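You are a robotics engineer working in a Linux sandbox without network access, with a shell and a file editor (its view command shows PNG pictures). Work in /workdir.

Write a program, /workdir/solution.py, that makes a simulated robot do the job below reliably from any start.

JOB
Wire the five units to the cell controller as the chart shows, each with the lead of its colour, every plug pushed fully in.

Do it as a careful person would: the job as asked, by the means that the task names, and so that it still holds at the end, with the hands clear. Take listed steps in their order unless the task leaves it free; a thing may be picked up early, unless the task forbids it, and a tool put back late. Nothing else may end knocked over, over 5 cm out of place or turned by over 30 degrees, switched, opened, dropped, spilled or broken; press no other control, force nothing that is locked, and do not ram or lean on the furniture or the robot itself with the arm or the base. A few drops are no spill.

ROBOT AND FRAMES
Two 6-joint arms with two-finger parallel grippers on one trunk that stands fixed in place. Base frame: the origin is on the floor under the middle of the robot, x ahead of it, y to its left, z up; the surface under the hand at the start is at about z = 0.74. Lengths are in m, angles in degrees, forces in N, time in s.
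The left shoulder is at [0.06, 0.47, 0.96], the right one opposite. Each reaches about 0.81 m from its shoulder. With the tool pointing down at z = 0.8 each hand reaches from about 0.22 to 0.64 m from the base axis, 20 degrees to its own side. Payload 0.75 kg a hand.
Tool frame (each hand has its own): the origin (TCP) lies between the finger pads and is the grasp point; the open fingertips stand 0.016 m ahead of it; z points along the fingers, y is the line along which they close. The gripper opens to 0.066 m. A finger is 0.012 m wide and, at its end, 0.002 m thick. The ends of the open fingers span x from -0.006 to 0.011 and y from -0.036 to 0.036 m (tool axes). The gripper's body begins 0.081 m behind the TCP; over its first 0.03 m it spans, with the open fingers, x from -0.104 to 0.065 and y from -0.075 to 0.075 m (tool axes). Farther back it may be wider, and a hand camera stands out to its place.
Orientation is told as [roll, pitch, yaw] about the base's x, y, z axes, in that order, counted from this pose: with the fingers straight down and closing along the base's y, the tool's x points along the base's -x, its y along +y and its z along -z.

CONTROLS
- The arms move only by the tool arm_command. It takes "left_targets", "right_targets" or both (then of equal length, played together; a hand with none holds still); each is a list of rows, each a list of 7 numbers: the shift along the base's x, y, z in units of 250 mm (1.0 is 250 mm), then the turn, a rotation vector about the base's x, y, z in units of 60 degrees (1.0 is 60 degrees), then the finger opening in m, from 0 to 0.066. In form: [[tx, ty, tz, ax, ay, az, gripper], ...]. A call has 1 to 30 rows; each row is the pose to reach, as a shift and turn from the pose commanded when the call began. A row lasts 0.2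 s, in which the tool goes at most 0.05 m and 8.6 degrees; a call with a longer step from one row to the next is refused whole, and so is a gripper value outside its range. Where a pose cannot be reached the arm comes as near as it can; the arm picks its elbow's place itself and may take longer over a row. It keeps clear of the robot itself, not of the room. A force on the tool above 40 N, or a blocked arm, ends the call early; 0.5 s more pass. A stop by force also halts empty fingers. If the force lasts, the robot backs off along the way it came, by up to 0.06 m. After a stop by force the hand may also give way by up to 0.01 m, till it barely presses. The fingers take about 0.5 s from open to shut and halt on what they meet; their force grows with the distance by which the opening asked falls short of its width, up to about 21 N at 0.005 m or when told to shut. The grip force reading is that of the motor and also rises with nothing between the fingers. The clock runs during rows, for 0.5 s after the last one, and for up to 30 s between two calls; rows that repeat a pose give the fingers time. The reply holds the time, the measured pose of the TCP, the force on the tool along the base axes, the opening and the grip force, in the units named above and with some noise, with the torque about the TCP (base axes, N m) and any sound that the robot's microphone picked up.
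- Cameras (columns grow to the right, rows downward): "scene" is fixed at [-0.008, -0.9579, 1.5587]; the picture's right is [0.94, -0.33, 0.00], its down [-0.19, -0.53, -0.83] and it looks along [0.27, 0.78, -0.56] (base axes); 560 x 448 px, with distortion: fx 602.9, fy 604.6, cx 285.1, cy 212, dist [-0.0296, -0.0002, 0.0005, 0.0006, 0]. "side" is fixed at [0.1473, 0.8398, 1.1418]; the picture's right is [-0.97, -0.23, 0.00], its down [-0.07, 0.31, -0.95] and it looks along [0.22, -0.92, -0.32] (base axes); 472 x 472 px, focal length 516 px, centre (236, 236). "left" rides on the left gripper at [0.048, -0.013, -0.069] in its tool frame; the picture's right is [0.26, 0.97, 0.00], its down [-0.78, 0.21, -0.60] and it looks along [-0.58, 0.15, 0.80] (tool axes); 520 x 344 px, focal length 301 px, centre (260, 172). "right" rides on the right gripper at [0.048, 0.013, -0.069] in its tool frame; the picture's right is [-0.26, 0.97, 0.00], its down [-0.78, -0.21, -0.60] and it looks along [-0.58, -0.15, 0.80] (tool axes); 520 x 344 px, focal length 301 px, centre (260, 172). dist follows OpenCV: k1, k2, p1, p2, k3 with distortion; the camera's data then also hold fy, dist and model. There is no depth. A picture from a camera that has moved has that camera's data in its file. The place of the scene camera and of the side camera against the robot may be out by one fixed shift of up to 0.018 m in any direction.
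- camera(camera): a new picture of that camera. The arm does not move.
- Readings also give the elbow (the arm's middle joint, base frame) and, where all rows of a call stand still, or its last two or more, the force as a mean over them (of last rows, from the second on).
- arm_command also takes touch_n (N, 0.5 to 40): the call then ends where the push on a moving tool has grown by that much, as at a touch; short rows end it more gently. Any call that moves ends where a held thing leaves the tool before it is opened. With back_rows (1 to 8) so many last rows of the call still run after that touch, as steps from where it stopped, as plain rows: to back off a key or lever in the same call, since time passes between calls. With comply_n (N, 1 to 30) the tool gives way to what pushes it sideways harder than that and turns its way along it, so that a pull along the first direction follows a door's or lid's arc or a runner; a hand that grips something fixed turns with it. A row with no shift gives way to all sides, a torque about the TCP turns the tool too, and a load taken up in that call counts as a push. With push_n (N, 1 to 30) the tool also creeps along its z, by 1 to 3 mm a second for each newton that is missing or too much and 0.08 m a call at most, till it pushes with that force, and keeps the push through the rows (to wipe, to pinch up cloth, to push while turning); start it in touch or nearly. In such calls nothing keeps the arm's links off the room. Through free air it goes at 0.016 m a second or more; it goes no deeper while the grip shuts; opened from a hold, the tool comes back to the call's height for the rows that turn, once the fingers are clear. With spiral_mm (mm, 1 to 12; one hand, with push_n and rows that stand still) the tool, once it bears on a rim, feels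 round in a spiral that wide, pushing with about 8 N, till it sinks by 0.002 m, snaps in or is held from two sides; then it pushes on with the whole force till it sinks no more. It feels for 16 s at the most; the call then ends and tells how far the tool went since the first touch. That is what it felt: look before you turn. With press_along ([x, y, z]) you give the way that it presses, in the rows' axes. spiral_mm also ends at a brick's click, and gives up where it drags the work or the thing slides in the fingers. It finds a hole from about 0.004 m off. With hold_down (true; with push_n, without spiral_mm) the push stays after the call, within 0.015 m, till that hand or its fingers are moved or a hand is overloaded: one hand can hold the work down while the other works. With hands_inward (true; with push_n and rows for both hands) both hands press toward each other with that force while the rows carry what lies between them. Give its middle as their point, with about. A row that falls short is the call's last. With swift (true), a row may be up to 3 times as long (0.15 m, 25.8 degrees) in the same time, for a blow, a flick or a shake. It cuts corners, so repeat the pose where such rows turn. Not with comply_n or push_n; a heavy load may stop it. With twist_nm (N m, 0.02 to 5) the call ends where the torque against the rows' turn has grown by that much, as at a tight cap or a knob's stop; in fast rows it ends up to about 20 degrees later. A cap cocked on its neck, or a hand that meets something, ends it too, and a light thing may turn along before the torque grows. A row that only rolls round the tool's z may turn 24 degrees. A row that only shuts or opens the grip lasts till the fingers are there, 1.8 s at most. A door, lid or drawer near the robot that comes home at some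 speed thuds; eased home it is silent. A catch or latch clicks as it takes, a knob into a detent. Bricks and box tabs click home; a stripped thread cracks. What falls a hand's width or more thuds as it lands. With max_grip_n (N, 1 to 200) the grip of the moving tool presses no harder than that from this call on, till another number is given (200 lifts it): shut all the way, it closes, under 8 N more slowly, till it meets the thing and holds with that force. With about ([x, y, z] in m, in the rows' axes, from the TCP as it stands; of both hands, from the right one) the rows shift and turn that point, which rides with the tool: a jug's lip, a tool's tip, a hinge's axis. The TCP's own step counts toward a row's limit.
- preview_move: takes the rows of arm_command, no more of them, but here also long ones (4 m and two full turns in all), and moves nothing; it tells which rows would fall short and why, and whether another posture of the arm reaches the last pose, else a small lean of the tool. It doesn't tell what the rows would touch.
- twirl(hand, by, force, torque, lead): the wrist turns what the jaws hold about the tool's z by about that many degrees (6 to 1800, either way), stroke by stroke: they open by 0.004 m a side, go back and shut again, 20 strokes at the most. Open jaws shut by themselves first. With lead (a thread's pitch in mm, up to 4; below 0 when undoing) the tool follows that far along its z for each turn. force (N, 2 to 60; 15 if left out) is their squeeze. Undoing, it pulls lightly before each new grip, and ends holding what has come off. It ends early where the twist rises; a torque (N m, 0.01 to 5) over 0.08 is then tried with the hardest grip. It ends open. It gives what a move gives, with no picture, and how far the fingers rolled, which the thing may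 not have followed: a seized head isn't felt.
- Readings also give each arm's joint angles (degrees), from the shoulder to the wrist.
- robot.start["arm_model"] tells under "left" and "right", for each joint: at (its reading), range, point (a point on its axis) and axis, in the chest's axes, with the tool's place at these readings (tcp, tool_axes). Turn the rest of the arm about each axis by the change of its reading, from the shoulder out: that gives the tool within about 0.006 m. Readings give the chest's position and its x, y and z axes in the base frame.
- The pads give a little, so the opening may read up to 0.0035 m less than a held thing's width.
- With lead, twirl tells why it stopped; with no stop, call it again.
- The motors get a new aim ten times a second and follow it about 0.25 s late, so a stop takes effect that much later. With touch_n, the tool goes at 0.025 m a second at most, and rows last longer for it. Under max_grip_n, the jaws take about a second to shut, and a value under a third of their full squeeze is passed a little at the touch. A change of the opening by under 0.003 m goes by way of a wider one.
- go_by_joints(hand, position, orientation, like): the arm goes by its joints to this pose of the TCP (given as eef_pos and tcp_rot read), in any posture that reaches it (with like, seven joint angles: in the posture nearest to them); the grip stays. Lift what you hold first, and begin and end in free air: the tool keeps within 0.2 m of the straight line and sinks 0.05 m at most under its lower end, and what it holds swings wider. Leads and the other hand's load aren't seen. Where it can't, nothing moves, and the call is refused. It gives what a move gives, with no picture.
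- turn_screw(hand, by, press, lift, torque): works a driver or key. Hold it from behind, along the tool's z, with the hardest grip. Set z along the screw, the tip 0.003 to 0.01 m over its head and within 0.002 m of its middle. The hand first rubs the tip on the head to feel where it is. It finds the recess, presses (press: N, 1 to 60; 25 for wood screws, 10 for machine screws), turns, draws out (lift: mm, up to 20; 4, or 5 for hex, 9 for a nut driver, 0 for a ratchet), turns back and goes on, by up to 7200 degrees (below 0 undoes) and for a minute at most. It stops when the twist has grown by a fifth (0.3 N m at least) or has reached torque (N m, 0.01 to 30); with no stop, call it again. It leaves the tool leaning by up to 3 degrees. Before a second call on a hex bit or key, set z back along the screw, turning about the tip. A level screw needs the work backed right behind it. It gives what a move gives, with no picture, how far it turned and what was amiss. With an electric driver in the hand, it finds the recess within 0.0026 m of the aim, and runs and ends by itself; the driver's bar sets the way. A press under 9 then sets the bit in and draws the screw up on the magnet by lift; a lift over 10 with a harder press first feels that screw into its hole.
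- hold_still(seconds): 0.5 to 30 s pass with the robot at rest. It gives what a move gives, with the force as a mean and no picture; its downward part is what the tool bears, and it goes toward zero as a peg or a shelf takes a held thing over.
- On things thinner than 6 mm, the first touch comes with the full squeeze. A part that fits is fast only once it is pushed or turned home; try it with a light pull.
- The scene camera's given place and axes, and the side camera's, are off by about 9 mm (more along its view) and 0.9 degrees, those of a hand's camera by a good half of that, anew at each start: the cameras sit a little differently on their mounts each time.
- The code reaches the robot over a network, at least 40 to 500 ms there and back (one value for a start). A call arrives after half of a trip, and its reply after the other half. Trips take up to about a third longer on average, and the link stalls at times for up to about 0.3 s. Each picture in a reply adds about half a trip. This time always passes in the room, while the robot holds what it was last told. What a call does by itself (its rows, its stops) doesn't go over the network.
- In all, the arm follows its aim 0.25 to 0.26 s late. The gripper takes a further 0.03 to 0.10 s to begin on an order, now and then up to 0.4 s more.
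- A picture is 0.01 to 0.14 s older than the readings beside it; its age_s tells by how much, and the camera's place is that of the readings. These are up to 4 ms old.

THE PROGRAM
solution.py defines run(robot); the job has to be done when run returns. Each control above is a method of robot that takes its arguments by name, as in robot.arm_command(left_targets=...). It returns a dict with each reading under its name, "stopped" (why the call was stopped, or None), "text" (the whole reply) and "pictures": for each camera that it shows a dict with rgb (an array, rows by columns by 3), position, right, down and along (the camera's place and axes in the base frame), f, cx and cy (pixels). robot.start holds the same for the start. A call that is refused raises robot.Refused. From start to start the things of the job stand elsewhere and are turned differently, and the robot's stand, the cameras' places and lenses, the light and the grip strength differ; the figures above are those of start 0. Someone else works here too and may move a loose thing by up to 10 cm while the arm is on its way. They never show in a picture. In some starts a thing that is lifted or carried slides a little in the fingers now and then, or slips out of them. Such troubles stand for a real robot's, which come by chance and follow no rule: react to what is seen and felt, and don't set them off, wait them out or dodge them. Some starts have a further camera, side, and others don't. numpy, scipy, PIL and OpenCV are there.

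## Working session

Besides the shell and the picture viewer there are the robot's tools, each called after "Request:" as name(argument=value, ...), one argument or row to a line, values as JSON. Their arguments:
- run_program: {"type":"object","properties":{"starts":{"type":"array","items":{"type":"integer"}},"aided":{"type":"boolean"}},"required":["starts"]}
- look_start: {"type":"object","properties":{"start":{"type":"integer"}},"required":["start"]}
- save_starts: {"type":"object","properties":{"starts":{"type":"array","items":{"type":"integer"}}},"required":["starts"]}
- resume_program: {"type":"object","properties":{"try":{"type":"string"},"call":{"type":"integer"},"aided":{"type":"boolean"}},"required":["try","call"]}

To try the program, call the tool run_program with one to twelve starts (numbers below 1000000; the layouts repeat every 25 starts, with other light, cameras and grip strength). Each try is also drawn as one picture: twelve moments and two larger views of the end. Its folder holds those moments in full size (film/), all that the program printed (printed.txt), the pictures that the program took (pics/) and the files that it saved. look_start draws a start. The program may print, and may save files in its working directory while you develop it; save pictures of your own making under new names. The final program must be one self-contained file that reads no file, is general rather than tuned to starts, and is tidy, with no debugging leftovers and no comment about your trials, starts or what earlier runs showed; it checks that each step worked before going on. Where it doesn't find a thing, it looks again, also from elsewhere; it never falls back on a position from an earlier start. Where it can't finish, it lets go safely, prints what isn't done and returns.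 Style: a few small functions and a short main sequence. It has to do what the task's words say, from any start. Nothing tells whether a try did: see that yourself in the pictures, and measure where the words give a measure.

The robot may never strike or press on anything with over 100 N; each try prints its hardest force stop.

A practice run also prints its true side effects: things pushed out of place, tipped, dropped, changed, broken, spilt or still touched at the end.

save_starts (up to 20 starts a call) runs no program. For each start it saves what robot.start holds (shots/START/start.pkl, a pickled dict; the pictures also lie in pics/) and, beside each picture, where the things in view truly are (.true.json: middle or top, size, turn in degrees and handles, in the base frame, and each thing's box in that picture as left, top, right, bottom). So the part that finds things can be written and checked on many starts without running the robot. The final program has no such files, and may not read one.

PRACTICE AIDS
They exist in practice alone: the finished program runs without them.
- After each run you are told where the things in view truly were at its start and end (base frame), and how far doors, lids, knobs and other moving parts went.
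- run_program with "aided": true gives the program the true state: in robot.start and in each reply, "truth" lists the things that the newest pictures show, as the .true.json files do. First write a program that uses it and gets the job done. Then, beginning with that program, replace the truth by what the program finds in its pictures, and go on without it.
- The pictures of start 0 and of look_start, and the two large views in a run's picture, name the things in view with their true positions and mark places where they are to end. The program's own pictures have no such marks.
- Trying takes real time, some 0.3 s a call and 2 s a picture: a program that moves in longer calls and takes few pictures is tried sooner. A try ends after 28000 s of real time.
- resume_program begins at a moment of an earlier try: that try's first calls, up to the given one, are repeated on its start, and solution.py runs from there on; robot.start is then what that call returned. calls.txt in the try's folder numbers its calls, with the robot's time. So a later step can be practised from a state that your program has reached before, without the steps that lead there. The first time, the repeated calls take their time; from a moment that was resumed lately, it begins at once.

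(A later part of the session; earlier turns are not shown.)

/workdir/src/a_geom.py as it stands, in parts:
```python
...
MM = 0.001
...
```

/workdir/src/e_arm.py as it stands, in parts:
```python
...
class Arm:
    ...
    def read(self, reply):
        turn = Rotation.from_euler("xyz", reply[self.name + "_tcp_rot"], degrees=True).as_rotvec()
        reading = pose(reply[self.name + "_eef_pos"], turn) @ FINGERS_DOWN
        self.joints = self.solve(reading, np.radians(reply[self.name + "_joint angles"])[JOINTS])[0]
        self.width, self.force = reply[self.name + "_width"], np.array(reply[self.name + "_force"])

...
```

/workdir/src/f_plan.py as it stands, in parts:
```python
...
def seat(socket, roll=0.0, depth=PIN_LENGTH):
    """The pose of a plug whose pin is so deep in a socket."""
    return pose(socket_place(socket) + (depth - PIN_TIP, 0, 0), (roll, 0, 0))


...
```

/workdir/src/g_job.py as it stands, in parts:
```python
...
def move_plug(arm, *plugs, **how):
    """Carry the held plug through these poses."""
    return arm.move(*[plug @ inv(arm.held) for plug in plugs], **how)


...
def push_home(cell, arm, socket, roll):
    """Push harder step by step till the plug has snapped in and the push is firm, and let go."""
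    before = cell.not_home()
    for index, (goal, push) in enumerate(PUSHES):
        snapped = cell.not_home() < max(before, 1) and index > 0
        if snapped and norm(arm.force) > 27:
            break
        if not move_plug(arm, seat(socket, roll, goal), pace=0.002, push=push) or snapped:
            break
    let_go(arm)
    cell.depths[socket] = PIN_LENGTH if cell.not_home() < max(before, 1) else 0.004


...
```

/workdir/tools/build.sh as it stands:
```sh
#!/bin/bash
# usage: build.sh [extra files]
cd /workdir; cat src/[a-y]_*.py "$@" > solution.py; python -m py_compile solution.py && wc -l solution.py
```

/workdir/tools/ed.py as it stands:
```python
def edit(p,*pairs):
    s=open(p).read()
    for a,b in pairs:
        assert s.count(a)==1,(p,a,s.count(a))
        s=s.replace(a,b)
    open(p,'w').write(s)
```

View /workdir/view/a.png

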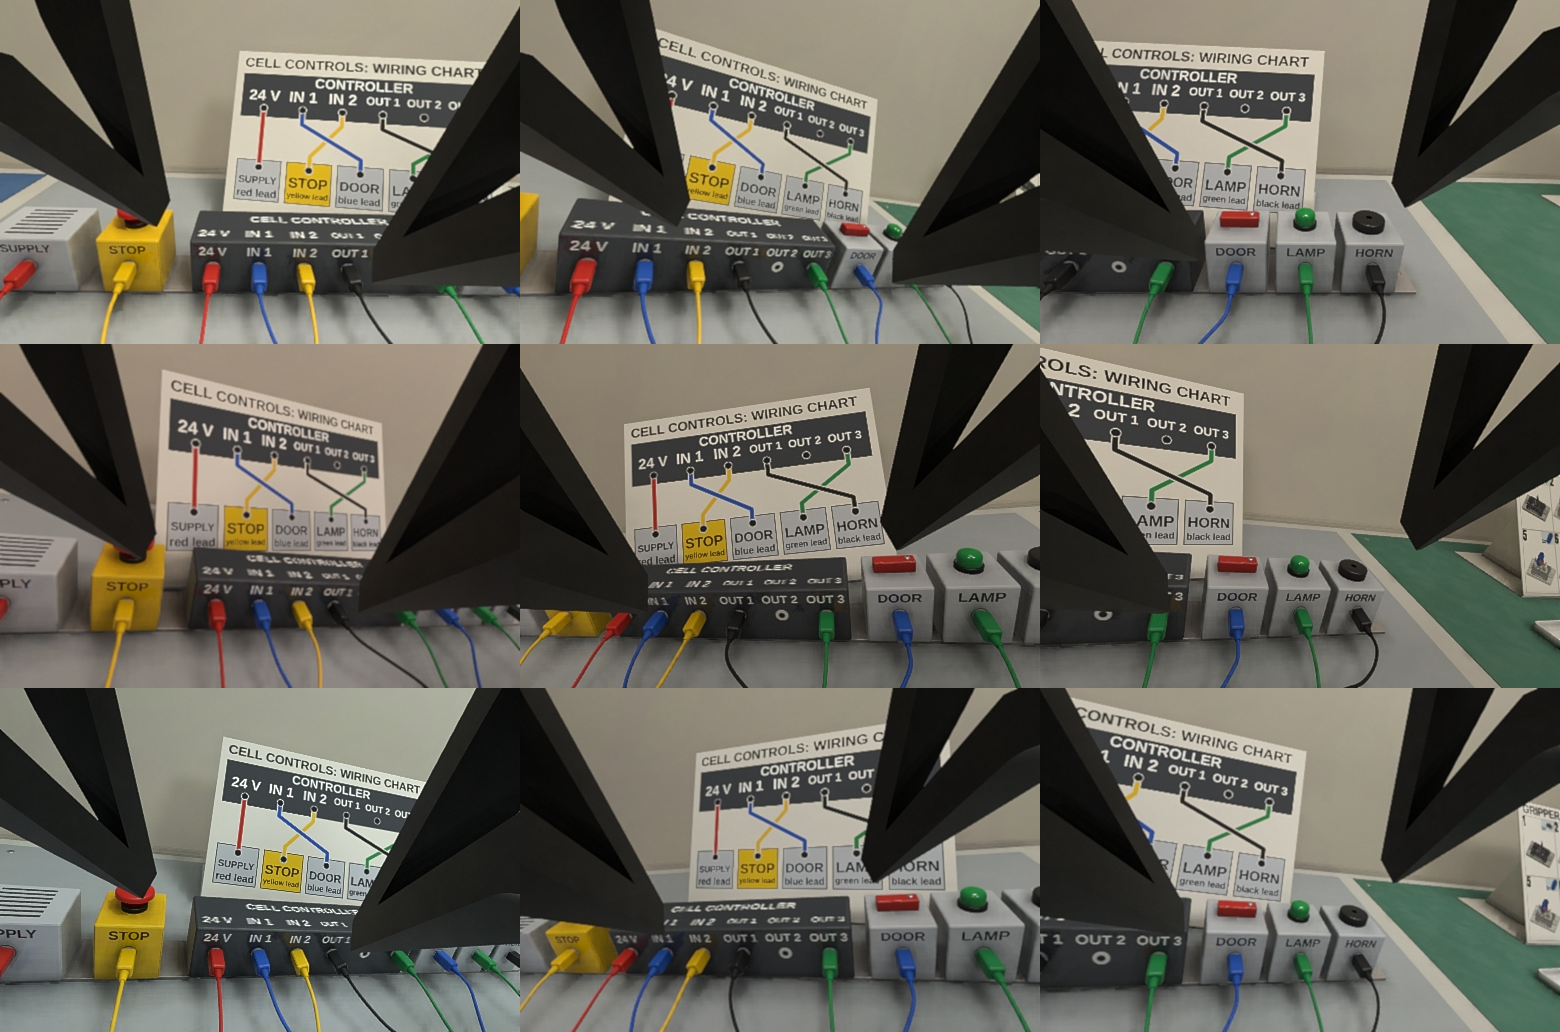

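```bash
cd /workdir; cat > /tmp/e4.py <<'E'
exec(open('tools/ed.py').read())
edit('src/g_job.py',
('''        if not move_plug(arm, seat(socket, roll, goal), pace=0.002, push=push) or snapped:
''','''        depth = max(goal, cell.depths[socket] + MM * min(index + 1, 3))
        if not move_plug(arm, seat(socket, roll, depth), pace=0.002, push=push) or snapped:
'''))
E
python /tmp/e4.py; tools/build.sh dev/log.py; mkdir -p old/v29; cp src/*.py old/v29/; grep -h -A4 "== push_home" runs/028*/log.txt | grep -E "move . +(6|9|12|15|17) |SOUND" | awk '{printf "%s ", ($1=="SOUND")?"S":$3} END{print ""}' | sed 's/ 6 /\n6 /g' | sort | uniq -c
```

```text
1911 solution.py
      1 6 6 S 9
     16 6 9
      1 6 9 
      3 6 9 S
     22 6 9 S 12
      2 6 9 S 12 S
      1 6 S
     24 6 S 9
     47 6 S 9 12
      4 6 S 9 12 S
      5 6 S 9 S
```

Request:
run_program(
  starts=[275,277,278,279,281,284,288,289,290,291,295,297],
)

```text
start 275: the program ran to its end; ended at 983 s after 566 calls; force stops 1, the hardest at 40 N; side effects: none; picture: runs/029_start275/film.png
truly, at the start (base frame, m): blue lead middle [0.335, 0.336, 0.743]; blue plug middle [0.468, 0.364, 0.747], turned -93.0 degrees; blue plug middle [0.464, 0.294, 0.747], turned -93.0 degrees; red lead middle [0.285, 0.129, 0.743]; red plug middle [0.397, 0.206, 0.747], turned -70.0 degrees; red plug middle [0.421, 0.14, 0.747], turned -70.0 degrees; black lead middle [0.319, 0.011, 0.743]; black plug middle [0.446, 0.06, 0.747], turned -83.0 degrees; black plug middle [0.454, -0.009, 0.747], turned -88.0 degrees; yellow lead middle [0.334, -0.071, 0.743]; yellow plug middle [0.47, -0.067, 0.747], turned -102.0 degrees; yellow plug middle [0.454, -0.135, 0.747], turned -103.0 degrees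; green lead middle [0.319, -0.281, 0.743]; green plug middle [0.441, -0.22, 0.747], turned -79.0 degrees; green plug middle [0.455, -0.289, 0.747], turned -79.0 degrees
truly, at the end (base frame, m): blue lead middle [0.365, -0.026, 0.757]; blue plug middle [0.48, 0.105, 0.781], turned -90.0 degrees; blue plug middle [0.48, -0.17, 0.781], turned -89.0 degrees; red lead middle [0.355, 0.247, 0.756]; red plug middle [0.48, 0.35, 0.781], turned -91.0 degrees; red plug middle [0.48, 0.155, 0.781], turned -91.0 degrees; black lead middle [0.376, -0.157, 0.759]; black plug middle [0.48, 0.005, 0.782], turned -90.0 degrees; black plug middle [0.48, -0.32, 0.781], turned -90.0 degrees; yellow lead middle [0.354, 0.147, 0.758]; yellow plug middle [0.48, 0.245, 0.781], turned -89.0 degrees; yellow plug middle [0.48, 0.056, 0.782], turned -93.0 degrees; green lead middle [0.353, -0.165, 0.753]; green plug middle [0.48, -0.095, 0.781], turned -90.0 degrees; green plug middle [0.48, -0.245, 0.781], turned -90.0 degrees
truly, parts that move: brown mailer right inner wall turns from 90 (shut) to 0 (open) degrees: 0 at the start, 0 to 0 on the way, 0 at the end
[36] TWIST -2.0 16 ['black', 'yellow']
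[321] STOP stopped in row 3 (right hand): the force on the tool passed its limit at 40 N (the readings are from after the stop); the commanded pose is now the measured one
[544] CHECKED 0 [] {'24 V': 9.4, 'SUPPLY': 9.4, 'OUT 1': 9.4, 'IN 2': 10.0, 'STOP': 8.4, 'OUT 3': 8.9, 'LAMP': 9.5, 'HORN': 10.0, 'IN 1': 9.8, 'DOOR': 9.1}
[565] CHECKED 0 [] {'24 V': 9.5, 'SUPPLY': 9.4, 'OUT 1': 9.5, 'IN 2': 10.0, 'STOP': 9.0, 'OUT 3': 9.2, 'LAMP': 9.4, 'HORN': 10.0, 'IN 1': 9.9, 'DOOR': 9.1}
sim s 983 calls 566 real s 780 cpu 54

start 277: the program ran to its end; ended at 939 s after 649 calls; force stops 0; side effects: none; picture: runs/029_start277/film.png
truly, at the start (base frame, m): blue lead middle [0.273, 0.205, 0.743]; blue plug middle [0.378, 0.292, 0.747], turned -64.0 degrees; blue plug middle [0.407, 0.227, 0.747], turned -66.0 degrees; red lead middle [0.298, 0.117, 0.744]; red plug middle [0.446, 0.175, 0.747], turned -79.0 degrees; red plug middle [0.406, 0.101, 0.747], turned -69.0 degrees; black lead middle [0.35, 0.016, 0.743]; black plug middle [0.484, 0.029, 0.747], turned -91.0 degrees; black plug middle [0.477, -0.038, 0.747], turned -104.0 degrees; yellow lead middle [0.321, -0.187, 0.743]; yellow plug middle [0.456, -0.167, 0.747], turned -97.0 degrees; yellow plug middle [0.448, -0.236, 0.747], turned -97.0 degrees; green lead middle [0.302, -0.386, 0.743]; green plug middle [0.422, -0.32, 0.747], turned -76.0 degrees; green plug middle [0.438, -0.388, 0.747], turned -76.0 degrees
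truly, at the end (base frame, m): blue lead middle [0.415, -0.077, 0.757]; blue plug middle [0.53, 0.055, 0.781], turned -90.0 degrees; blue plug middle [0.53, -0.22, 0.781], turned -89.0 degrees; red lead middle [0.405, 0.212, 0.755]; red plug middle [0.53, 0.3, 0.781], turned -90.0 degrees; red plug middle [0.53, 0.105, 0.781], turned -90.0 degrees; black lead middle [0.426, -0.207, 0.759]; black plug middle [0.53, -0.044, 0.781], turned -93.0 degrees; black plug middle [0.531, -0.37, 0.782], turned -90.0 degrees; yellow lead middle [0.405, 0.095, 0.755]; yellow plug middle [0.53, 0.195, 0.781], turned -90.0 degrees; yellow plug middle [0.53, 0.006, 0.781], turned -90.0 degrees; green lead middle [0.403, -0.214, 0.754]; green plug middle [0.53, -0.145, 0.781], turned -89.0 degrees; green plug middle [0.53, -0.295, 0.781], turned -89.0 degrees
truly, parts that move: brown mailer right inner wall turns from 90 (shut) to 0 (open) degrees: 0 at the start, 0 to 0 on the way, 0 at the end
[34] TWIST 2.0 15 ['blue', 'red']
[36] TWIST 2.0 16 ['red', 'black']
[628] CHECKED 0 [] {'OUT 1': 8.4, 'SUPPLY': 9.2, '24 V': 9.3, 'IN 2': 9.5, 'STOP': 8.8, 'OUT 3': 9.3, 'LAMP': 9.8, 'HORN': 10.0, 'IN 1': 9.1, 'DOOR': 9.3}
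[648] CHECKED 0 [] {'OUT 1': 8.4, 'SUPPLY': 9.2, '24 V': 9.3, 'IN 2': 9.5, 'STOP': 9.3, 'OUT 3': 9.1, 'LAMP': 9.7, 'HORN': 10.0, 'IN 1': 9.1, 'DOOR': 9.2}
sim s 939 calls 649 real s 793 cpu 61

start 278: the program ran to its end; ended at 924 s after 531 calls; force stops 0; side effects: none; picture: runs/029_start278/film.png
truly, at the start (base frame, m): blue lead middle [0.31, 0.21, 0.744]; blue plug middle [0.429, 0.275, 0.747], turned -76.0 degrees; blue plug middle [0.447, 0.207, 0.747], turned -78.0 degrees; red lead middle [0.336, 0.151, 0.743]; red plug middle [0.468, 0.116, 0.747], turned -120.0 degrees; red plug middle [0.432, 0.055, 0.747], turned -119.0 degrees; black lead middle [0.385, -0.117, 0.744]; black plug middle [0.499, -0.047, 0.747], turned -71.0 degrees; black plug middle [0.521, -0.113, 0.747], turned -71.0 degrees; yellow lead middle [0.275, -0.107, 0.742]; yellow plug middle [0.406, -0.07, 0.747], turned -89.0 degrees; yellow plug middle [0.407, -0.14, 0.747], turned -89.0 degrees; green lead middle [0.337, -0.448, 0.743]; green plug middle [0.422, -0.341, 0.747], turned -53.0 degrees; green plug middle [0.464, -0.397, 0.747], turned -53.0 degrees; wiring chart middle [0.76, 0.036, 0.873], turned -82.0 degrees
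truly, at the end (base frame, m): blue lead middle [0.415, -0.126, 0.757]; blue plug middle [0.531, 0.005, 0.781], turned -90.0 degrees; blue plug middle [0.53, -0.27, 0.781], turned -89.0 degrees; red lead middle [0.405, 0.146, 0.756]; red plug middle [0.53, 0.25, 0.781], turned -90.0 degrees; red plug middle [0.531, 0.055, 0.781], turned -90.0 degrees; black lead middle [0.425, -0.256, 0.759]; black plug middle [0.531, -0.095, 0.782], turned -91.0 degrees; black plug middle [0.53, -0.42, 0.781], turned -90.0 degrees; yellow lead middle [0.405, 0.056, 0.755]; yellow plug middle [0.53, 0.145, 0.781], turned -90.0 degrees; yellow plug middle [0.53, -0.045, 0.781], turned -89.0 degrees; green lead middle [0.403, -0.264, 0.753]; green plug middle [0.53, -0.195, 0.781], turned -89.0 degrees; green plug middle [0.53, -0.345, 0.781], turned -90.0 degrees
[227] Trying again: the yellow plug could not be gripped
[269] Trying again: the yellow plug hangs nose down
[508] CHECKED 0 [] {'24 V': 9.8, 'SUPPLY': 9.5, 'OUT 3': 9.2, 'LAMP': 9.5, 'STOP': 8.7, 'OUT 1': 8.0, 'HORN': 10.0, 'IN 2': 9.5, 'IN 1': 9.7, 'DOOR': 9.6}
[530] CHECKED 0 [] {'24 V': 10.0, 'SUPPLY': 9.5, 'OUT 3': 9.0, 'LAMP': 9.5, 'STOP': 8.9, 'OUT 1': 9.2, 'HORN': 10.0, 'IN 2': 9.5, 'IN 1': 9.8, 'DOOR': 9.6}
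sim s 924 calls 531 real s 743 cpu 53

start 279: the program ran to its end; ended at 822 s after 596 calls; force stops 0; side effects: none; picture: runs/029_start279/film.png
truly, at the start (base frame, m): blue lead middle [0.345, 0.177, 0.743]; blue plug middle [0.443, 0.272, 0.747], turned -63.0 degrees; blue plug middle [0.477, 0.211, 0.748], turned -62.0 degrees; red lead middle [0.354, 0.148, 0.743]; red plug middle [0.49, 0.152, 0.747], turned -102.0 degrees; red plug middle [0.474, 0.083, 0.747], turned -102.0 degrees; black lead middle [0.32, -0.049, 0.743]; black plug middle [0.455, -0.03, 0.747], turned -97.0 degrees; black plug middle [0.447, -0.1, 0.747], turned -97.0 degrees; yellow lead middle [0.332, -0.197, 0.743]; yellow plug middle [0.455, -0.14, 0.747], turned -80.0 degrees; yellow plug middle [0.467, -0.209, 0.748], turned -79.0 degrees; green lead middle [0.369, -0.264, 0.743]; green plug middle [0.505, -0.284, 0.747], turned -114.0 degrees; green plug middle [0.476, -0.348, 0.747], turned -113.0 degrees
truly, at the end (base frame, m): blue lead middle [0.415, -0.077, 0.757]; blue plug middle [0.53, 0.055, 0.781], turned -91.0 degrees; blue plug middle [0.53, -0.221, 0.781], turned -88.0 degrees; red lead middle [0.405, 0.207, 0.755]; red plug middle [0.53, 0.3, 0.781], turned -91.0 degrees; red plug middle [0.53, 0.105, 0.781], turned -90.0 degrees; black lead middle [0.425, -0.208, 0.76]; black plug middle [0.53, -0.046, 0.782], turned -87.0 degrees; black plug middle [0.53, -0.37, 0.783], turned -89.0 degrees; yellow lead middle [0.406, 0.085, 0.756]; yellow plug middle [0.53, 0.195, 0.781], turned -90.0 degrees; yellow plug middle [0.53, 0.004, 0.781], turned 87.0 degrees; green lead middle [0.403, -0.215, 0.754]; green plug middle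 [0.53, -0.145, 0.781], turned -89.0 degrees; green plug middle [0.53, -0.295, 0.781], turned -89.0 degrees
truly, parts that move: brown mailer right inner wall turns from 90 (shut) to 0 (open) degrees: 0 at the start, 0 to 0 on the way, 0 at the end
[34] TWIST -2.0 15 ['blue', 'red']
[40] TWIST -2.0 18 ['yellow', 'green']
[595] CHECKED 0 [] {'SUPPLY': 9.9, '24 V': 8.9, 'IN 2': 9.0, 'STOP': 9.3, 'OUT 3': 9.5, 'LAMP': 9.9, 'OUT 1': 9.8, 'HORN': 10.0, 'IN 1': 9.2, 'DOOR': 9.6}
sim s 822 calls 596 real s 755 cpu 57

start 281: the program ran to its end; ended at 759 s after 547 calls; force stops 0; side effects: none; picture: runs/029_start281/film.png
truly, at the start (base frame, m): blue lead middle [0.3, 0.402, 0.743]; blue plug middle [0.436, 0.402, 0.747], turned -105.0 degrees; blue plug middle [0.418, 0.335, 0.747], turned -105.0 degrees; red lead middle [0.365, 0.149, 0.743]; red plug middle [0.461, 0.245, 0.747], turned -59.0 degrees; red plug middle [0.496, 0.187, 0.747], turned -64.0 degrees; black lead middle [0.373, 0.081, 0.744]; black plug middle [0.508, 0.102, 0.747], turned -98.0 degrees; black plug middle [0.5, 0.032, 0.747], turned -96.0 degrees; yellow lead middle [0.3, 0.029, 0.744]; yellow plug middle [0.427, 0.073, 0.747], turned -85.0 degrees; yellow plug middle [0.436, 0.004, 0.747], turned -87.0 degrees; green lead middle [0.383, -0.087, 0.743]; green plug middle [0.519, -0.078, 0.747], turned -101.0 degrees; green plug middle [0.505, -0.147, 0.747], turned -101.0 degrees
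truly, at the end (base frame, m): blue lead middle [0.416, 0.026, 0.758]; blue plug middle [0.531, 0.155, 0.782], turned -90.0 degrees; blue plug middle [0.53, -0.12, 0.781], turned -89.0 degrees; red lead middle [0.405, 0.296, 0.756]; red plug middle [0.53, 0.4, 0.781], turned -90.0 degrees; red plug middle [0.531, 0.205, 0.781], turned -90.0 degrees; black lead middle [0.426, -0.106, 0.759]; black plug middle [0.53, 0.055, 0.782], turned -90.0 degrees; black plug middle [0.53, -0.27, 0.781], turned -90.0 degrees; yellow lead middle [0.405, 0.207, 0.757]; yellow plug middle [0.53, 0.295, 0.781], turned -91.0 degrees; yellow plug middle [0.531, 0.105, 0.782], turned -91.0 degrees; green lead middle [0.403, -0.112, 0.754]; green plug middle [0.53, -0.045, 0.781], turned -89.0 degrees; green plug middle [0.53, -0.195, 0.781], turned -89.0 degrees
truly, parts that move: brown mailer right inner wall turns from 90 (shut) to 0 (open) degrees: 0 at the start, 0 to 0 on the way, 0 at the end
[38] TWIST -1.0 17 ['black', 'yellow']
[546] CHECKED 0 [] {'24 V': 10.0, 'SUPPLY': 9.6, 'STOP': 8.7, 'OUT 3': 9.2, 'LAMP': 9.8, 'OUT 1': 10.0, 'IN 2': 10.0, 'HORN': 10.0, 'IN 1': 10.0, 'DOOR': 9.5}
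sim s 759 calls 547 real s 657 cpu 51

start 284: the program ran to its end; ended at 805 s after 612 calls; force stops 0; side effects: none; picture: runs/029_start284/film.png
truly, at the start (base frame, m): blue lead middle [0.293, 0.323, 0.743]; blue plug middle [0.397, 0.413, 0.747], turned -65.0 degrees; blue plug middle [0.426, 0.349, 0.747], turned -66.0 degrees; red lead middle [0.288, 0.249, 0.743]; red plug middle [0.423, 0.231, 0.747], turned -111.0 degrees; red plug middle [0.397, 0.166, 0.747], turned -112.0 degrees; black lead middle [0.276, 0.002, 0.744]; black plug middle [0.381, 0.09, 0.747], turned -66.0 degrees; black plug middle [0.409, 0.025, 0.748], turned -64.0 degrees; yellow lead middle [0.278, -0.025, 0.743]; yellow plug middle [0.42, -0.021, 0.747], turned -104.0 degrees; yellow plug middle [0.39, -0.087, 0.747], turned -98.0 degrees; green lead middle [0.284, -0.167, 0.743]; green plug middle [0.42, -0.176, 0.747], turned -109.0 degrees; green plug middle [0.397, -0.242, 0.747], turned -109.0 degrees; wiring chart middle [0.717, 0.11, 0.873], turned -96.0 degrees
truly, at the end (base frame, m): blue lead middle [0.365, 0.021, 0.758]; blue plug middle [0.48, 0.155, 0.782], turned -115.0 degrees; blue plug middle [0.48, -0.12, 0.781], turned -90.0 degrees; red lead middle [0.355, 0.304, 0.756]; red plug middle [0.481, 0.4, 0.782], turned -90.0 degrees; red plug middle [0.481, 0.205, 0.781], turned -91.0 degrees; black lead middle [0.376, -0.107, 0.759]; black plug middle [0.481, 0.055, 0.782], turned -90.0 degrees; black plug middle [0.48, -0.27, 0.781], turned -90.0 degrees; yellow lead middle [0.355, 0.193, 0.756]; yellow plug middle [0.48, 0.295, 0.781], turned -91.0 degrees; yellow plug middle [0.48, 0.105, 0.781], turned -91.0 degrees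; green lead middle [0.353, -0.112, 0.754]; green plug middle [0.48, -0.045, 0.781], turned -89.0 degrees; green plug middle [0.48, -0.195, 0.781], turned -89.0 degrees
truly, parts that move: brown mailer right inner wall turns from 90 (shut) to 0 (open) degrees: 0 at the start, 0 to 0 on the way, 0 at the end
[38] TWIST -2.0 16 ['blue', 'red']
[611] CHECKED 0 [] {'SUPPLY': 9.8, '24 V': 9.9, 'OUT 3': 9.0, 'LAMP': 10.0, 'OUT 1': 10.0, 'IN 2': 9.5, 'STOP': 8.9, 'HORN': 10.0, 'IN 1': 9.8, 'DOOR': 9.3}
sim s 805 calls 612 real s 860 cpu 55

start 288: the program ran to its end; ended at 911 s after 585 calls; force stops 0; side effects: none; picture: runs/029_start288/film.png
truly, at the start (base frame, m): blue lead middle [0.356, 0.252, 0.743]; blue plug middle [0.46, 0.34, 0.747], turned -65.0 degrees; blue plug middle [0.491, 0.276, 0.747], turned -64.0 degrees; red lead middle [0.313, 0.218, 0.743]; red plug middle [0.448, 0.203, 0.748], turned -109.0 degrees; red plug middle [0.423, 0.138, 0.747], turned -111.0 degrees; black lead middle [0.373, 0.0, 0.743]; black plug middle [0.476, 0.018, 0.747], turned -62.0 degrees; black plug middle [0.509, -0.044, 0.747], turned -62.0 degrees; yellow lead middle [0.285, -0.056, 0.743]; yellow plug middle [0.419, -0.081, 0.747], turned -115.0 degrees; yellow plug middle [0.389, -0.144, 0.747], turned -115.0 degrees; green lead middle [0.343, -0.348, 0.743]; green plug middle [0.437, -0.249, 0.747], turned -58.0 degrees; green plug middle [0.474, -0.309, 0.747], turned -58.0 degrees; wiring chart middle [0.729, 0.125, 0.873], turned -93.0 degrees
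truly, at the end (base frame, m): blue lead middle [0.414, -0.027, 0.757]; blue plug middle [0.53, 0.105, 0.781], turned -91.0 degrees; blue plug middle [0.53, -0.17, 0.781], turned -91.0 degrees; red lead middle [0.405, 0.247, 0.757]; red plug middle [0.53, 0.35, 0.782], turned -90.0 degrees; red plug middle [0.531, 0.155, 0.782], turned -90.0 degrees; black lead middle [0.428, -0.148, 0.76]; black plug middle [0.531, 0.005, 0.782], turned -90.0 degrees; black plug middle [0.531, -0.32, 0.782], turned -90.0 degrees; yellow lead middle [0.405, 0.143, 0.757]; yellow plug middle [0.53, 0.245, 0.782], turned -90.0 degrees; yellow plug middle [0.531, 0.055, 0.782], turned 60.0 degrees; green lead middle [0.403, -0.163, 0.754]; green plug middle [0.53, -0.095, 0.781], turned -90.0 degrees; green plug middle [0.53, -0.245, 0.781], turned -90.0 degrees
truly, parts that move: brown mailer right inner wall turns from 90 (shut) to 0 (open) degrees: 0 at the start, 0 to 0 on the way, 0 at the end
[38] TWIST 2.0 16 ['blue', 'red']
[584] CHECKED 0 [] {'24 V': 10.0, 'SUPPLY': 9.7, 'IN 2': 10.0, 'STOP': 9.2, 'OUT 3': 8.7, 'LAMP': 9.4, 'OUT 1': 9.9, 'HORN': 10.0, 'IN 1': 9.5, 'DOOR': 9.0}
sim s 911 calls 585 real s 793 cpu 53

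start 289: the program ran to its end; ended at 629 s after 480 calls; force stops 0; side effects: none; picture: runs/029_start289/film.png
truly, at the start (base frame, m): blue lead middle [0.335, 0.186, 0.743]; blue plug middle [0.433, 0.28, 0.747], turned -61.0 degrees; blue plug middle [0.467, 0.219, 0.747], turned -61.0 degrees; red lead middle [0.269, -0.022, 0.742]; red plug middle [0.367, 0.073, 0.747], turned -60.0 degrees; red plug middle [0.401, 0.012, 0.747], turned -60.0 degrees; black lead middle [0.325, -0.16, 0.743]; black plug middle [0.423, -0.066, 0.747], turned -61.0 degrees; black plug middle [0.457, -0.128, 0.747], turned -61.0 degrees; yellow lead middle [0.363, -0.245, 0.744]; yellow plug middle [0.491, -0.196, 0.747], turned -85.0 degrees; yellow plug middle [0.496, -0.265, 0.747], turned -85.0 degrees; green lead middle [0.351, -0.412, 0.743]; green plug middle [0.479, -0.365, 0.747], turned -85.0 degrees; green plug middle [0.485, -0.435, 0.747], turned -85.0 degrees; wiring chart middle [0.728, 0.024, 0.873], turned -88.0 degrees
truly, at the end (base frame, m): blue lead middle [0.414, -0.131, 0.757]; blue plug middle [0.53, 0.005, 0.781], turned -90.0 degrees; blue plug middle [0.53, -0.27, 0.781], turned -90.0 degrees; red lead middle [0.405, 0.157, 0.756]; red plug middle [0.531, 0.25, 0.782], turned -90.0 degrees; red plug middle [0.531, 0.055, 0.781], turned -90.0 degrees; black lead middle [0.426, -0.256, 0.758]; black plug middle [0.53, -0.095, 0.781], turned -90.0 degrees; black plug middle [0.53, -0.42, 0.781], turned -90.0 degrees; yellow lead middle [0.405, 0.041, 0.755]; yellow plug middle [0.53, 0.145, 0.781], turned -90.0 degrees; yellow plug middle [0.53, -0.045, 0.781], turned -89.0 degrees; green lead middle [0.403, -0.264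, 0.753]; green plug middle [0.53, -0.195, 0.781], turned -89.0 degrees; green plug middle [0.53, -0.345, 0.781], turned -90.0 degrees
[479] CHECKED 0 [] {'SUPPLY': 10.0, '24 V': 9.8, 'OUT 1': 9.4, 'IN 2': 9.3, 'STOP': 8.8, 'OUT 3': 8.9, 'LAMP': 9.7, 'HORN': 10.0, 'IN 1': 9.2, 'DOOR': 9.8}
sim s 629 calls 480 real s 588 cpu 46

start 290: the program ran to its end; ended at 1041 s after 628 calls; force stops 0; side effects: none; picture: runs/029_start290/film.png
truly, at the start (base frame, m): blue lead middle [0.335, 0.169, 0.743]; blue plug middle [0.467, 0.2, 0.747], turned -92.0 degrees; blue plug middle [0.465, 0.13, 0.747], turned -92.0 degrees; red lead middle [0.305, 0.055, 0.743]; red plug middle [0.437, 0.093, 0.747], turned -88.0 degrees; red plug middle [0.438, 0.023, 0.747], turned -91.0 degrees; black lead middle [0.306, -0.02, 0.743]; black plug middle [0.442, -0.015, 0.747], turned -103.0 degrees; black plug middle [0.426, -0.083, 0.747], turned -104.0 degrees; yellow lead middle [0.322, -0.236, 0.743]; yellow plug middle [0.456, -0.208, 0.747], turned -94.0 degrees; yellow plug middle [0.45, -0.277, 0.747], turned -99.0 degrees; green lead middle [0.298, -0.293, 0.744]; green plug middle [0.427, -0.332, 0.747], turned -121.0 degrees; green plug middle [0.393, -0.393, 0.747], turned -121.0 degrees; wiring chart middle [0.709, -0.045, 0.873], turned -78.0 degrees
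truly, at the end (base frame, m): blue lead middle [0.365, -0.187, 0.758]; blue plug middle [0.48, -0.045, 0.781], turned -89.0 degrees; blue plug middle [0.481, -0.32, 0.782], turned -90.0 degrees; red lead middle [0.419, 0.024, 0.761]; red plug middle [0.48, 0.199, 0.782], turned -87.0 degrees; red plug middle [0.48, 0.003, 0.782], turned -85.0 degrees; black lead middle [0.42, -0.262, 0.771]; black plug middle [0.481, -0.145, 0.782], turned -90.0 degrees; black plug middle [0.481, -0.469, 0.782], turned -92.0 degrees; yellow lead middle [0.36, -0.016, 0.753]; yellow plug middle [0.48, 0.094, 0.782], turned -88.0 degrees; yellow plug middle [0.48, -0.096, 0.781], turned -88.0 degrees; green lead middle [0.354, -0.311, 0.754]; green plug middle [0.481, -0.245, 0.782], turned -89.0 degrees; green plug middle [0.48, -0.395, 0.782], turned -89.0 degrees
truly, parts that move: brown mailer right inner wall turns from 90 (shut) to 0 (open) degrees: 0 at the start, 0 to 0 on the way, 0 at the end
[182] Trying again: the black plug could not be gripped
[200] Trying again: the black plug could not be gripped
[353] SOUND thud
[417] Trying again: another lead was caught with the black plug
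[432] Trying again: the black plug had to be moved by its lead
[627] CHECKED 0 [] {'LAMP': 9.7, 'OUT 3': 9.6, '24 V': 10.0, 'SUPPLY': 10.0, 'STOP': 10.0, 'IN 2': 9.6, 'OUT 1': 10.0, 'HORN': 10.0, 'DOOR': 9.8, 'IN 1': 9.6}
sim s 1041 calls 628 real s 990 cpu 59

start 291: the program ran to its end; ended at 876 s after 550 calls; force stops 0; side effects: none; picture: runs/029_start291/film.png
truly, at the start (base frame, m): blue lead middle [0.284, 0.276, 0.743]; blue plug middle [0.419, 0.299, 0.747], turned -95.0 degrees; blue plug middle [0.412, 0.229, 0.747], turned -95.0 degrees; red lead middle [0.344, 0.149, 0.743]; red plug middle [0.481, 0.169, 0.747], turned -96.0 degrees; red plug middle [0.469, 0.1, 0.747], turned -100.0 degrees; black lead middle [0.312, 0.043, 0.744]; black plug middle [0.449, 0.026, 0.747], turned -108.0 degrees; black plug middle [0.42, -0.037, 0.747], turned -115.0 degrees; yellow lead middle [0.351, -0.12, 0.743]; yellow plug middle [0.487, -0.112, 0.747], turned -101.0 degrees; yellow plug middle [0.473, -0.18, 0.747], turned -101.0 degrees; green lead middle [0.317, -0.258, 0.743]; green plug middle [0.451, -0.231, 0.747], turned -94.0 degrees; green plug middle [0.446, -0.301, 0.747], turned -94.0 degrees
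truly, at the end (base frame, m): blue lead middle [0.415, -0.074, 0.757]; blue plug middle [0.531, 0.055, 0.782], turned -91.0 degrees; blue plug middle [0.53, -0.22, 0.781], turned -90.0 degrees; red lead middle [0.405, 0.197, 0.756]; red plug middle [0.531, 0.3, 0.782], turned -90.0 degrees; red plug middle [0.531, 0.105, 0.782], turned -90.0 degrees; black lead middle [0.426, -0.206, 0.759]; black plug middle [0.53, -0.044, 0.782], turned -93.0 degrees; black plug middle [0.53, -0.37, 0.781], turned -90.0 degrees; yellow lead middle [0.405, 0.105, 0.756]; yellow plug middle [0.53, 0.195, 0.782], turned -91.0 degrees; yellow plug middle [0.53, 0.005, 0.781], turned -91.0 degrees; green lead middle [0.404, -0.233, 0.754]; green plug middle [0.53, -0.145, 0.781], turned -89.0 degrees; green plug middle [0.53, -0.295, 0.781], turned -90.0 degrees
truly, parts that move: brown mailer right inner wall turns from 90 (shut) to 0 (open) degrees: 0 at the start, 0 to 0 on the way, 0 at the end
[549] CHECKED 0 [] {'24 V': 9.9, 'SUPPLY': 10.0, 'STOP': 9.0, 'LAMP': 10.0, 'OUT 3': 9.1, 'OUT 1': 8.8, 'IN 2': 9.1, 'HORN': 10.0, 'IN 1': 9.9, 'DOOR': 9.4}
sim s 876 calls 550 real s 765 cpu 51

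start 295: the program ran to its end; ended at 748 s after 555 calls; force stops 0; side effects: none; picture: runs/029_start295/film.png
truly, at the start (base frame, m): blue lead middle [0.362, 0.303, 0.743]; blue plug middle [0.499, 0.297, 0.747], turned -107.0 degrees; blue plug middle [0.476, 0.231, 0.747], turned -112.0 degrees; red lead middle [0.392, 0.189, 0.744]; red plug middle [0.521, 0.157, 0.747], turned -117.0 degrees; red plug middle [0.492, 0.094, 0.747], turned -116.0 degrees; black lead middle [0.325, 0.014, 0.743]; black plug middle [0.46, -0.009, 0.747], turned -115.0 degrees; black plug middle [0.43, -0.073, 0.747], turned -115.0 degrees; yellow lead middle [0.374, -0.132, 0.744]; yellow plug middle [0.51, -0.134, 0.747], turned -106.0 degrees; yellow plug middle [0.491, -0.201, 0.747], turned -105.0 degrees; green lead middle [0.364, -0.215, 0.743]; green plug middle [0.493, -0.257, 0.747], turned -123.0 degrees; green plug middle [0.456, -0.316, 0.747], turned -123.0 degrees
truly, at the end (base frame, m): blue lead middle [0.415, -0.075, 0.757]; blue plug middle [0.53, 0.055, 0.781], turned -90.0 degrees; blue plug middle [0.53, -0.22, 0.781], turned -90.0 degrees; red lead middle [0.405, 0.199, 0.757]; red plug middle [0.531, 0.3, 0.782], turned -90.0 degrees; red plug middle [0.53, 0.105, 0.781], turned -91.0 degrees; black lead middle [0.426, -0.205, 0.759]; black plug middle [0.53, -0.044, 0.782], turned -93.0 degrees; black plug middle [0.531, -0.37, 0.782], turned -90.0 degrees; yellow lead middle [0.405, 0.105, 0.756]; yellow plug middle [0.53, 0.195, 0.781], turned -90.0 degrees; yellow plug middle [0.53, 0.005, 0.781], turned -91.0 degrees; green lead middle [0.403, -0.228, 0.754]; green plug middle [0.53, -0.145, 0.781], turned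 -89.0 degrees; green plug middle [0.531, -0.295, 0.781], turned -90.0 degrees
truly, parts that move: brown mailer right inner wall turns from 90 (shut) to 0 (open) degrees: 0 at the start, 0 to 0 on the way, 0 at the end
[554] CHECKED 0 [] {'24 V': 9.7, 'SUPPLY': 10.0, 'STOP': 9.1, 'LAMP': 10.0, 'OUT 3': 9.1, 'OUT 1': 9.0, 'IN 2': 9.5, 'HORN': 10.0, 'IN 1': 9.7, 'DOOR': 9.4}
sim s 748 calls 555 real s 677 cpu 52

start 297: the program ran to its end; ended at 991 s after 615 calls; force stops 0; side effects: none; picture: runs/029_start297/film.png
truly, at the start (base frame, m): blue lead middle [0.278, 0.138, 0.743]; blue plug middle [0.369, 0.239, 0.747], turned -57.0 degrees; blue plug middle [0.407, 0.18, 0.747], turned -57.0 degrees; red lead middle [0.362, 0.101, 0.743]; red plug middle [0.498, 0.093, 0.747], turned -108.0 degrees; red plug middle [0.476, 0.027, 0.747], turned -108.0 degrees; black lead middle [0.369, -0.056, 0.743]; black plug middle [0.5, -0.017, 0.747], turned -88.0 degrees; black plug middle [0.502, -0.087, 0.747], turned -88.0 degrees; yellow lead middle [0.29, -0.164, 0.743]; yellow plug middle [0.426, -0.166, 0.747], turned -106.0 degrees; yellow plug middle [0.407, -0.233, 0.747], turned -106.0 degrees; green lead middle [0.386, -0.447, 0.743]; green plug middle [0.47, -0.34, 0.747], turned -53.0 degrees; green plug middle [0.512, -0.396, 0.747], turned -53.0 degrees; wiring chart middle [0.749, -0.083, 0.873], turned -88.0 degrees
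truly, at the end (base frame, m): blue lead middle [0.434, -0.137, 0.767]; blue plug middle [0.531, 0.005, 0.782], turned 93.0 degrees; blue plug middle [0.53, -0.27, 0.781], turned 91.0 degrees; red lead middle [0.444, 0.159, 0.757]; red plug middle [0.531, 0.055, 0.781], turned -90.0 degrees; red plug middle [0.53, 0.25, 0.781], turned -91.0 degrees; black lead middle [0.426, -0.256, 0.758]; black plug middle [0.531, -0.095, 0.782], turned -91.0 degrees; black plug middle [0.53, -0.42, 0.782], turned -90.0 degrees; yellow lead middle [0.405, 0.044, 0.756]; yellow plug middle [0.53, 0.145, 0.781], turned -91.0 degrees; yellow plug middle [0.53, -0.044, 0.781], turned -91.0 degrees; green lead middle [0.403, -0.265, 0.753]; green plug middle [0.53, -0.195, 0.781], turned -89.0 degrees; green plug middle [0.53, -0.345, 0.781], turned -90.0 degrees
truly, parts that move: brown mailer right inner wall turns from 90 (shut) to 0 (open) degrees: 0 at the start, 0 to 0 on the way, 0 at the end
[32] TWIST -2.0 14 ['blue', 'red']
[582] CHECKED 0 [] {'SUPPLY': 9.4, '24 V': 10.0, 'OUT 3': 8.8, 'LAMP': 9.4, 'OUT 1': 8.0, 'IN 2': 8.4, 'STOP': 9.4, 'HORN': 10.0, 'IN 1': 10.0, 'DOOR': 9.4}
[614] CHECKED 0 [] {'SUPPLY': 9.6, '24 V': 10.0, 'OUT 3': 8.9, 'LAMP': 9.6, 'OUT 1': 8.0, 'IN 2': 9.0, 'STOP': 9.2, 'HORN': 10.0, 'IN 1': 10.0, 'DOOR': 9.6}
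sim s 991 calls 615 real s 840 cpu 57
```

```bash
cd /workdir && ls && ls runs | tail -30 && wc -l src/*.py && cat tools/build.sh
```

```text
__pycache__
dev
old
pics
runs
shots
solution.py
src
start0
tools
view
027_start117
027_start118
027_start121
027_start123
027_start133
027_start149
028_start251
028_start255
028_start258
028_start261
028_start262
028_start267
028_start268
028_start269
028_start270
028_start271
028_start273
028_start274
029_start275
029_start277
029_start278
029_start279
029_start281
029_start284
029_start288
029_start289
029_start290
029_start291
029_start295
029_start297
  124 src/a_geom.py
  289 src/b_view.py
  238 src/c_plug.py
   59 src/d_chart.py
  192 src/e_arm.py
  198 src/f_plan.py
  724 src/g_job.py
 1824 total
#!/bin/bash
# usage: build.sh [extra files]
cd /workdir; cat src/[a-y]_*.py "$@" > solution.py; python -m py_compile solution.py && wc -l solution.py
```

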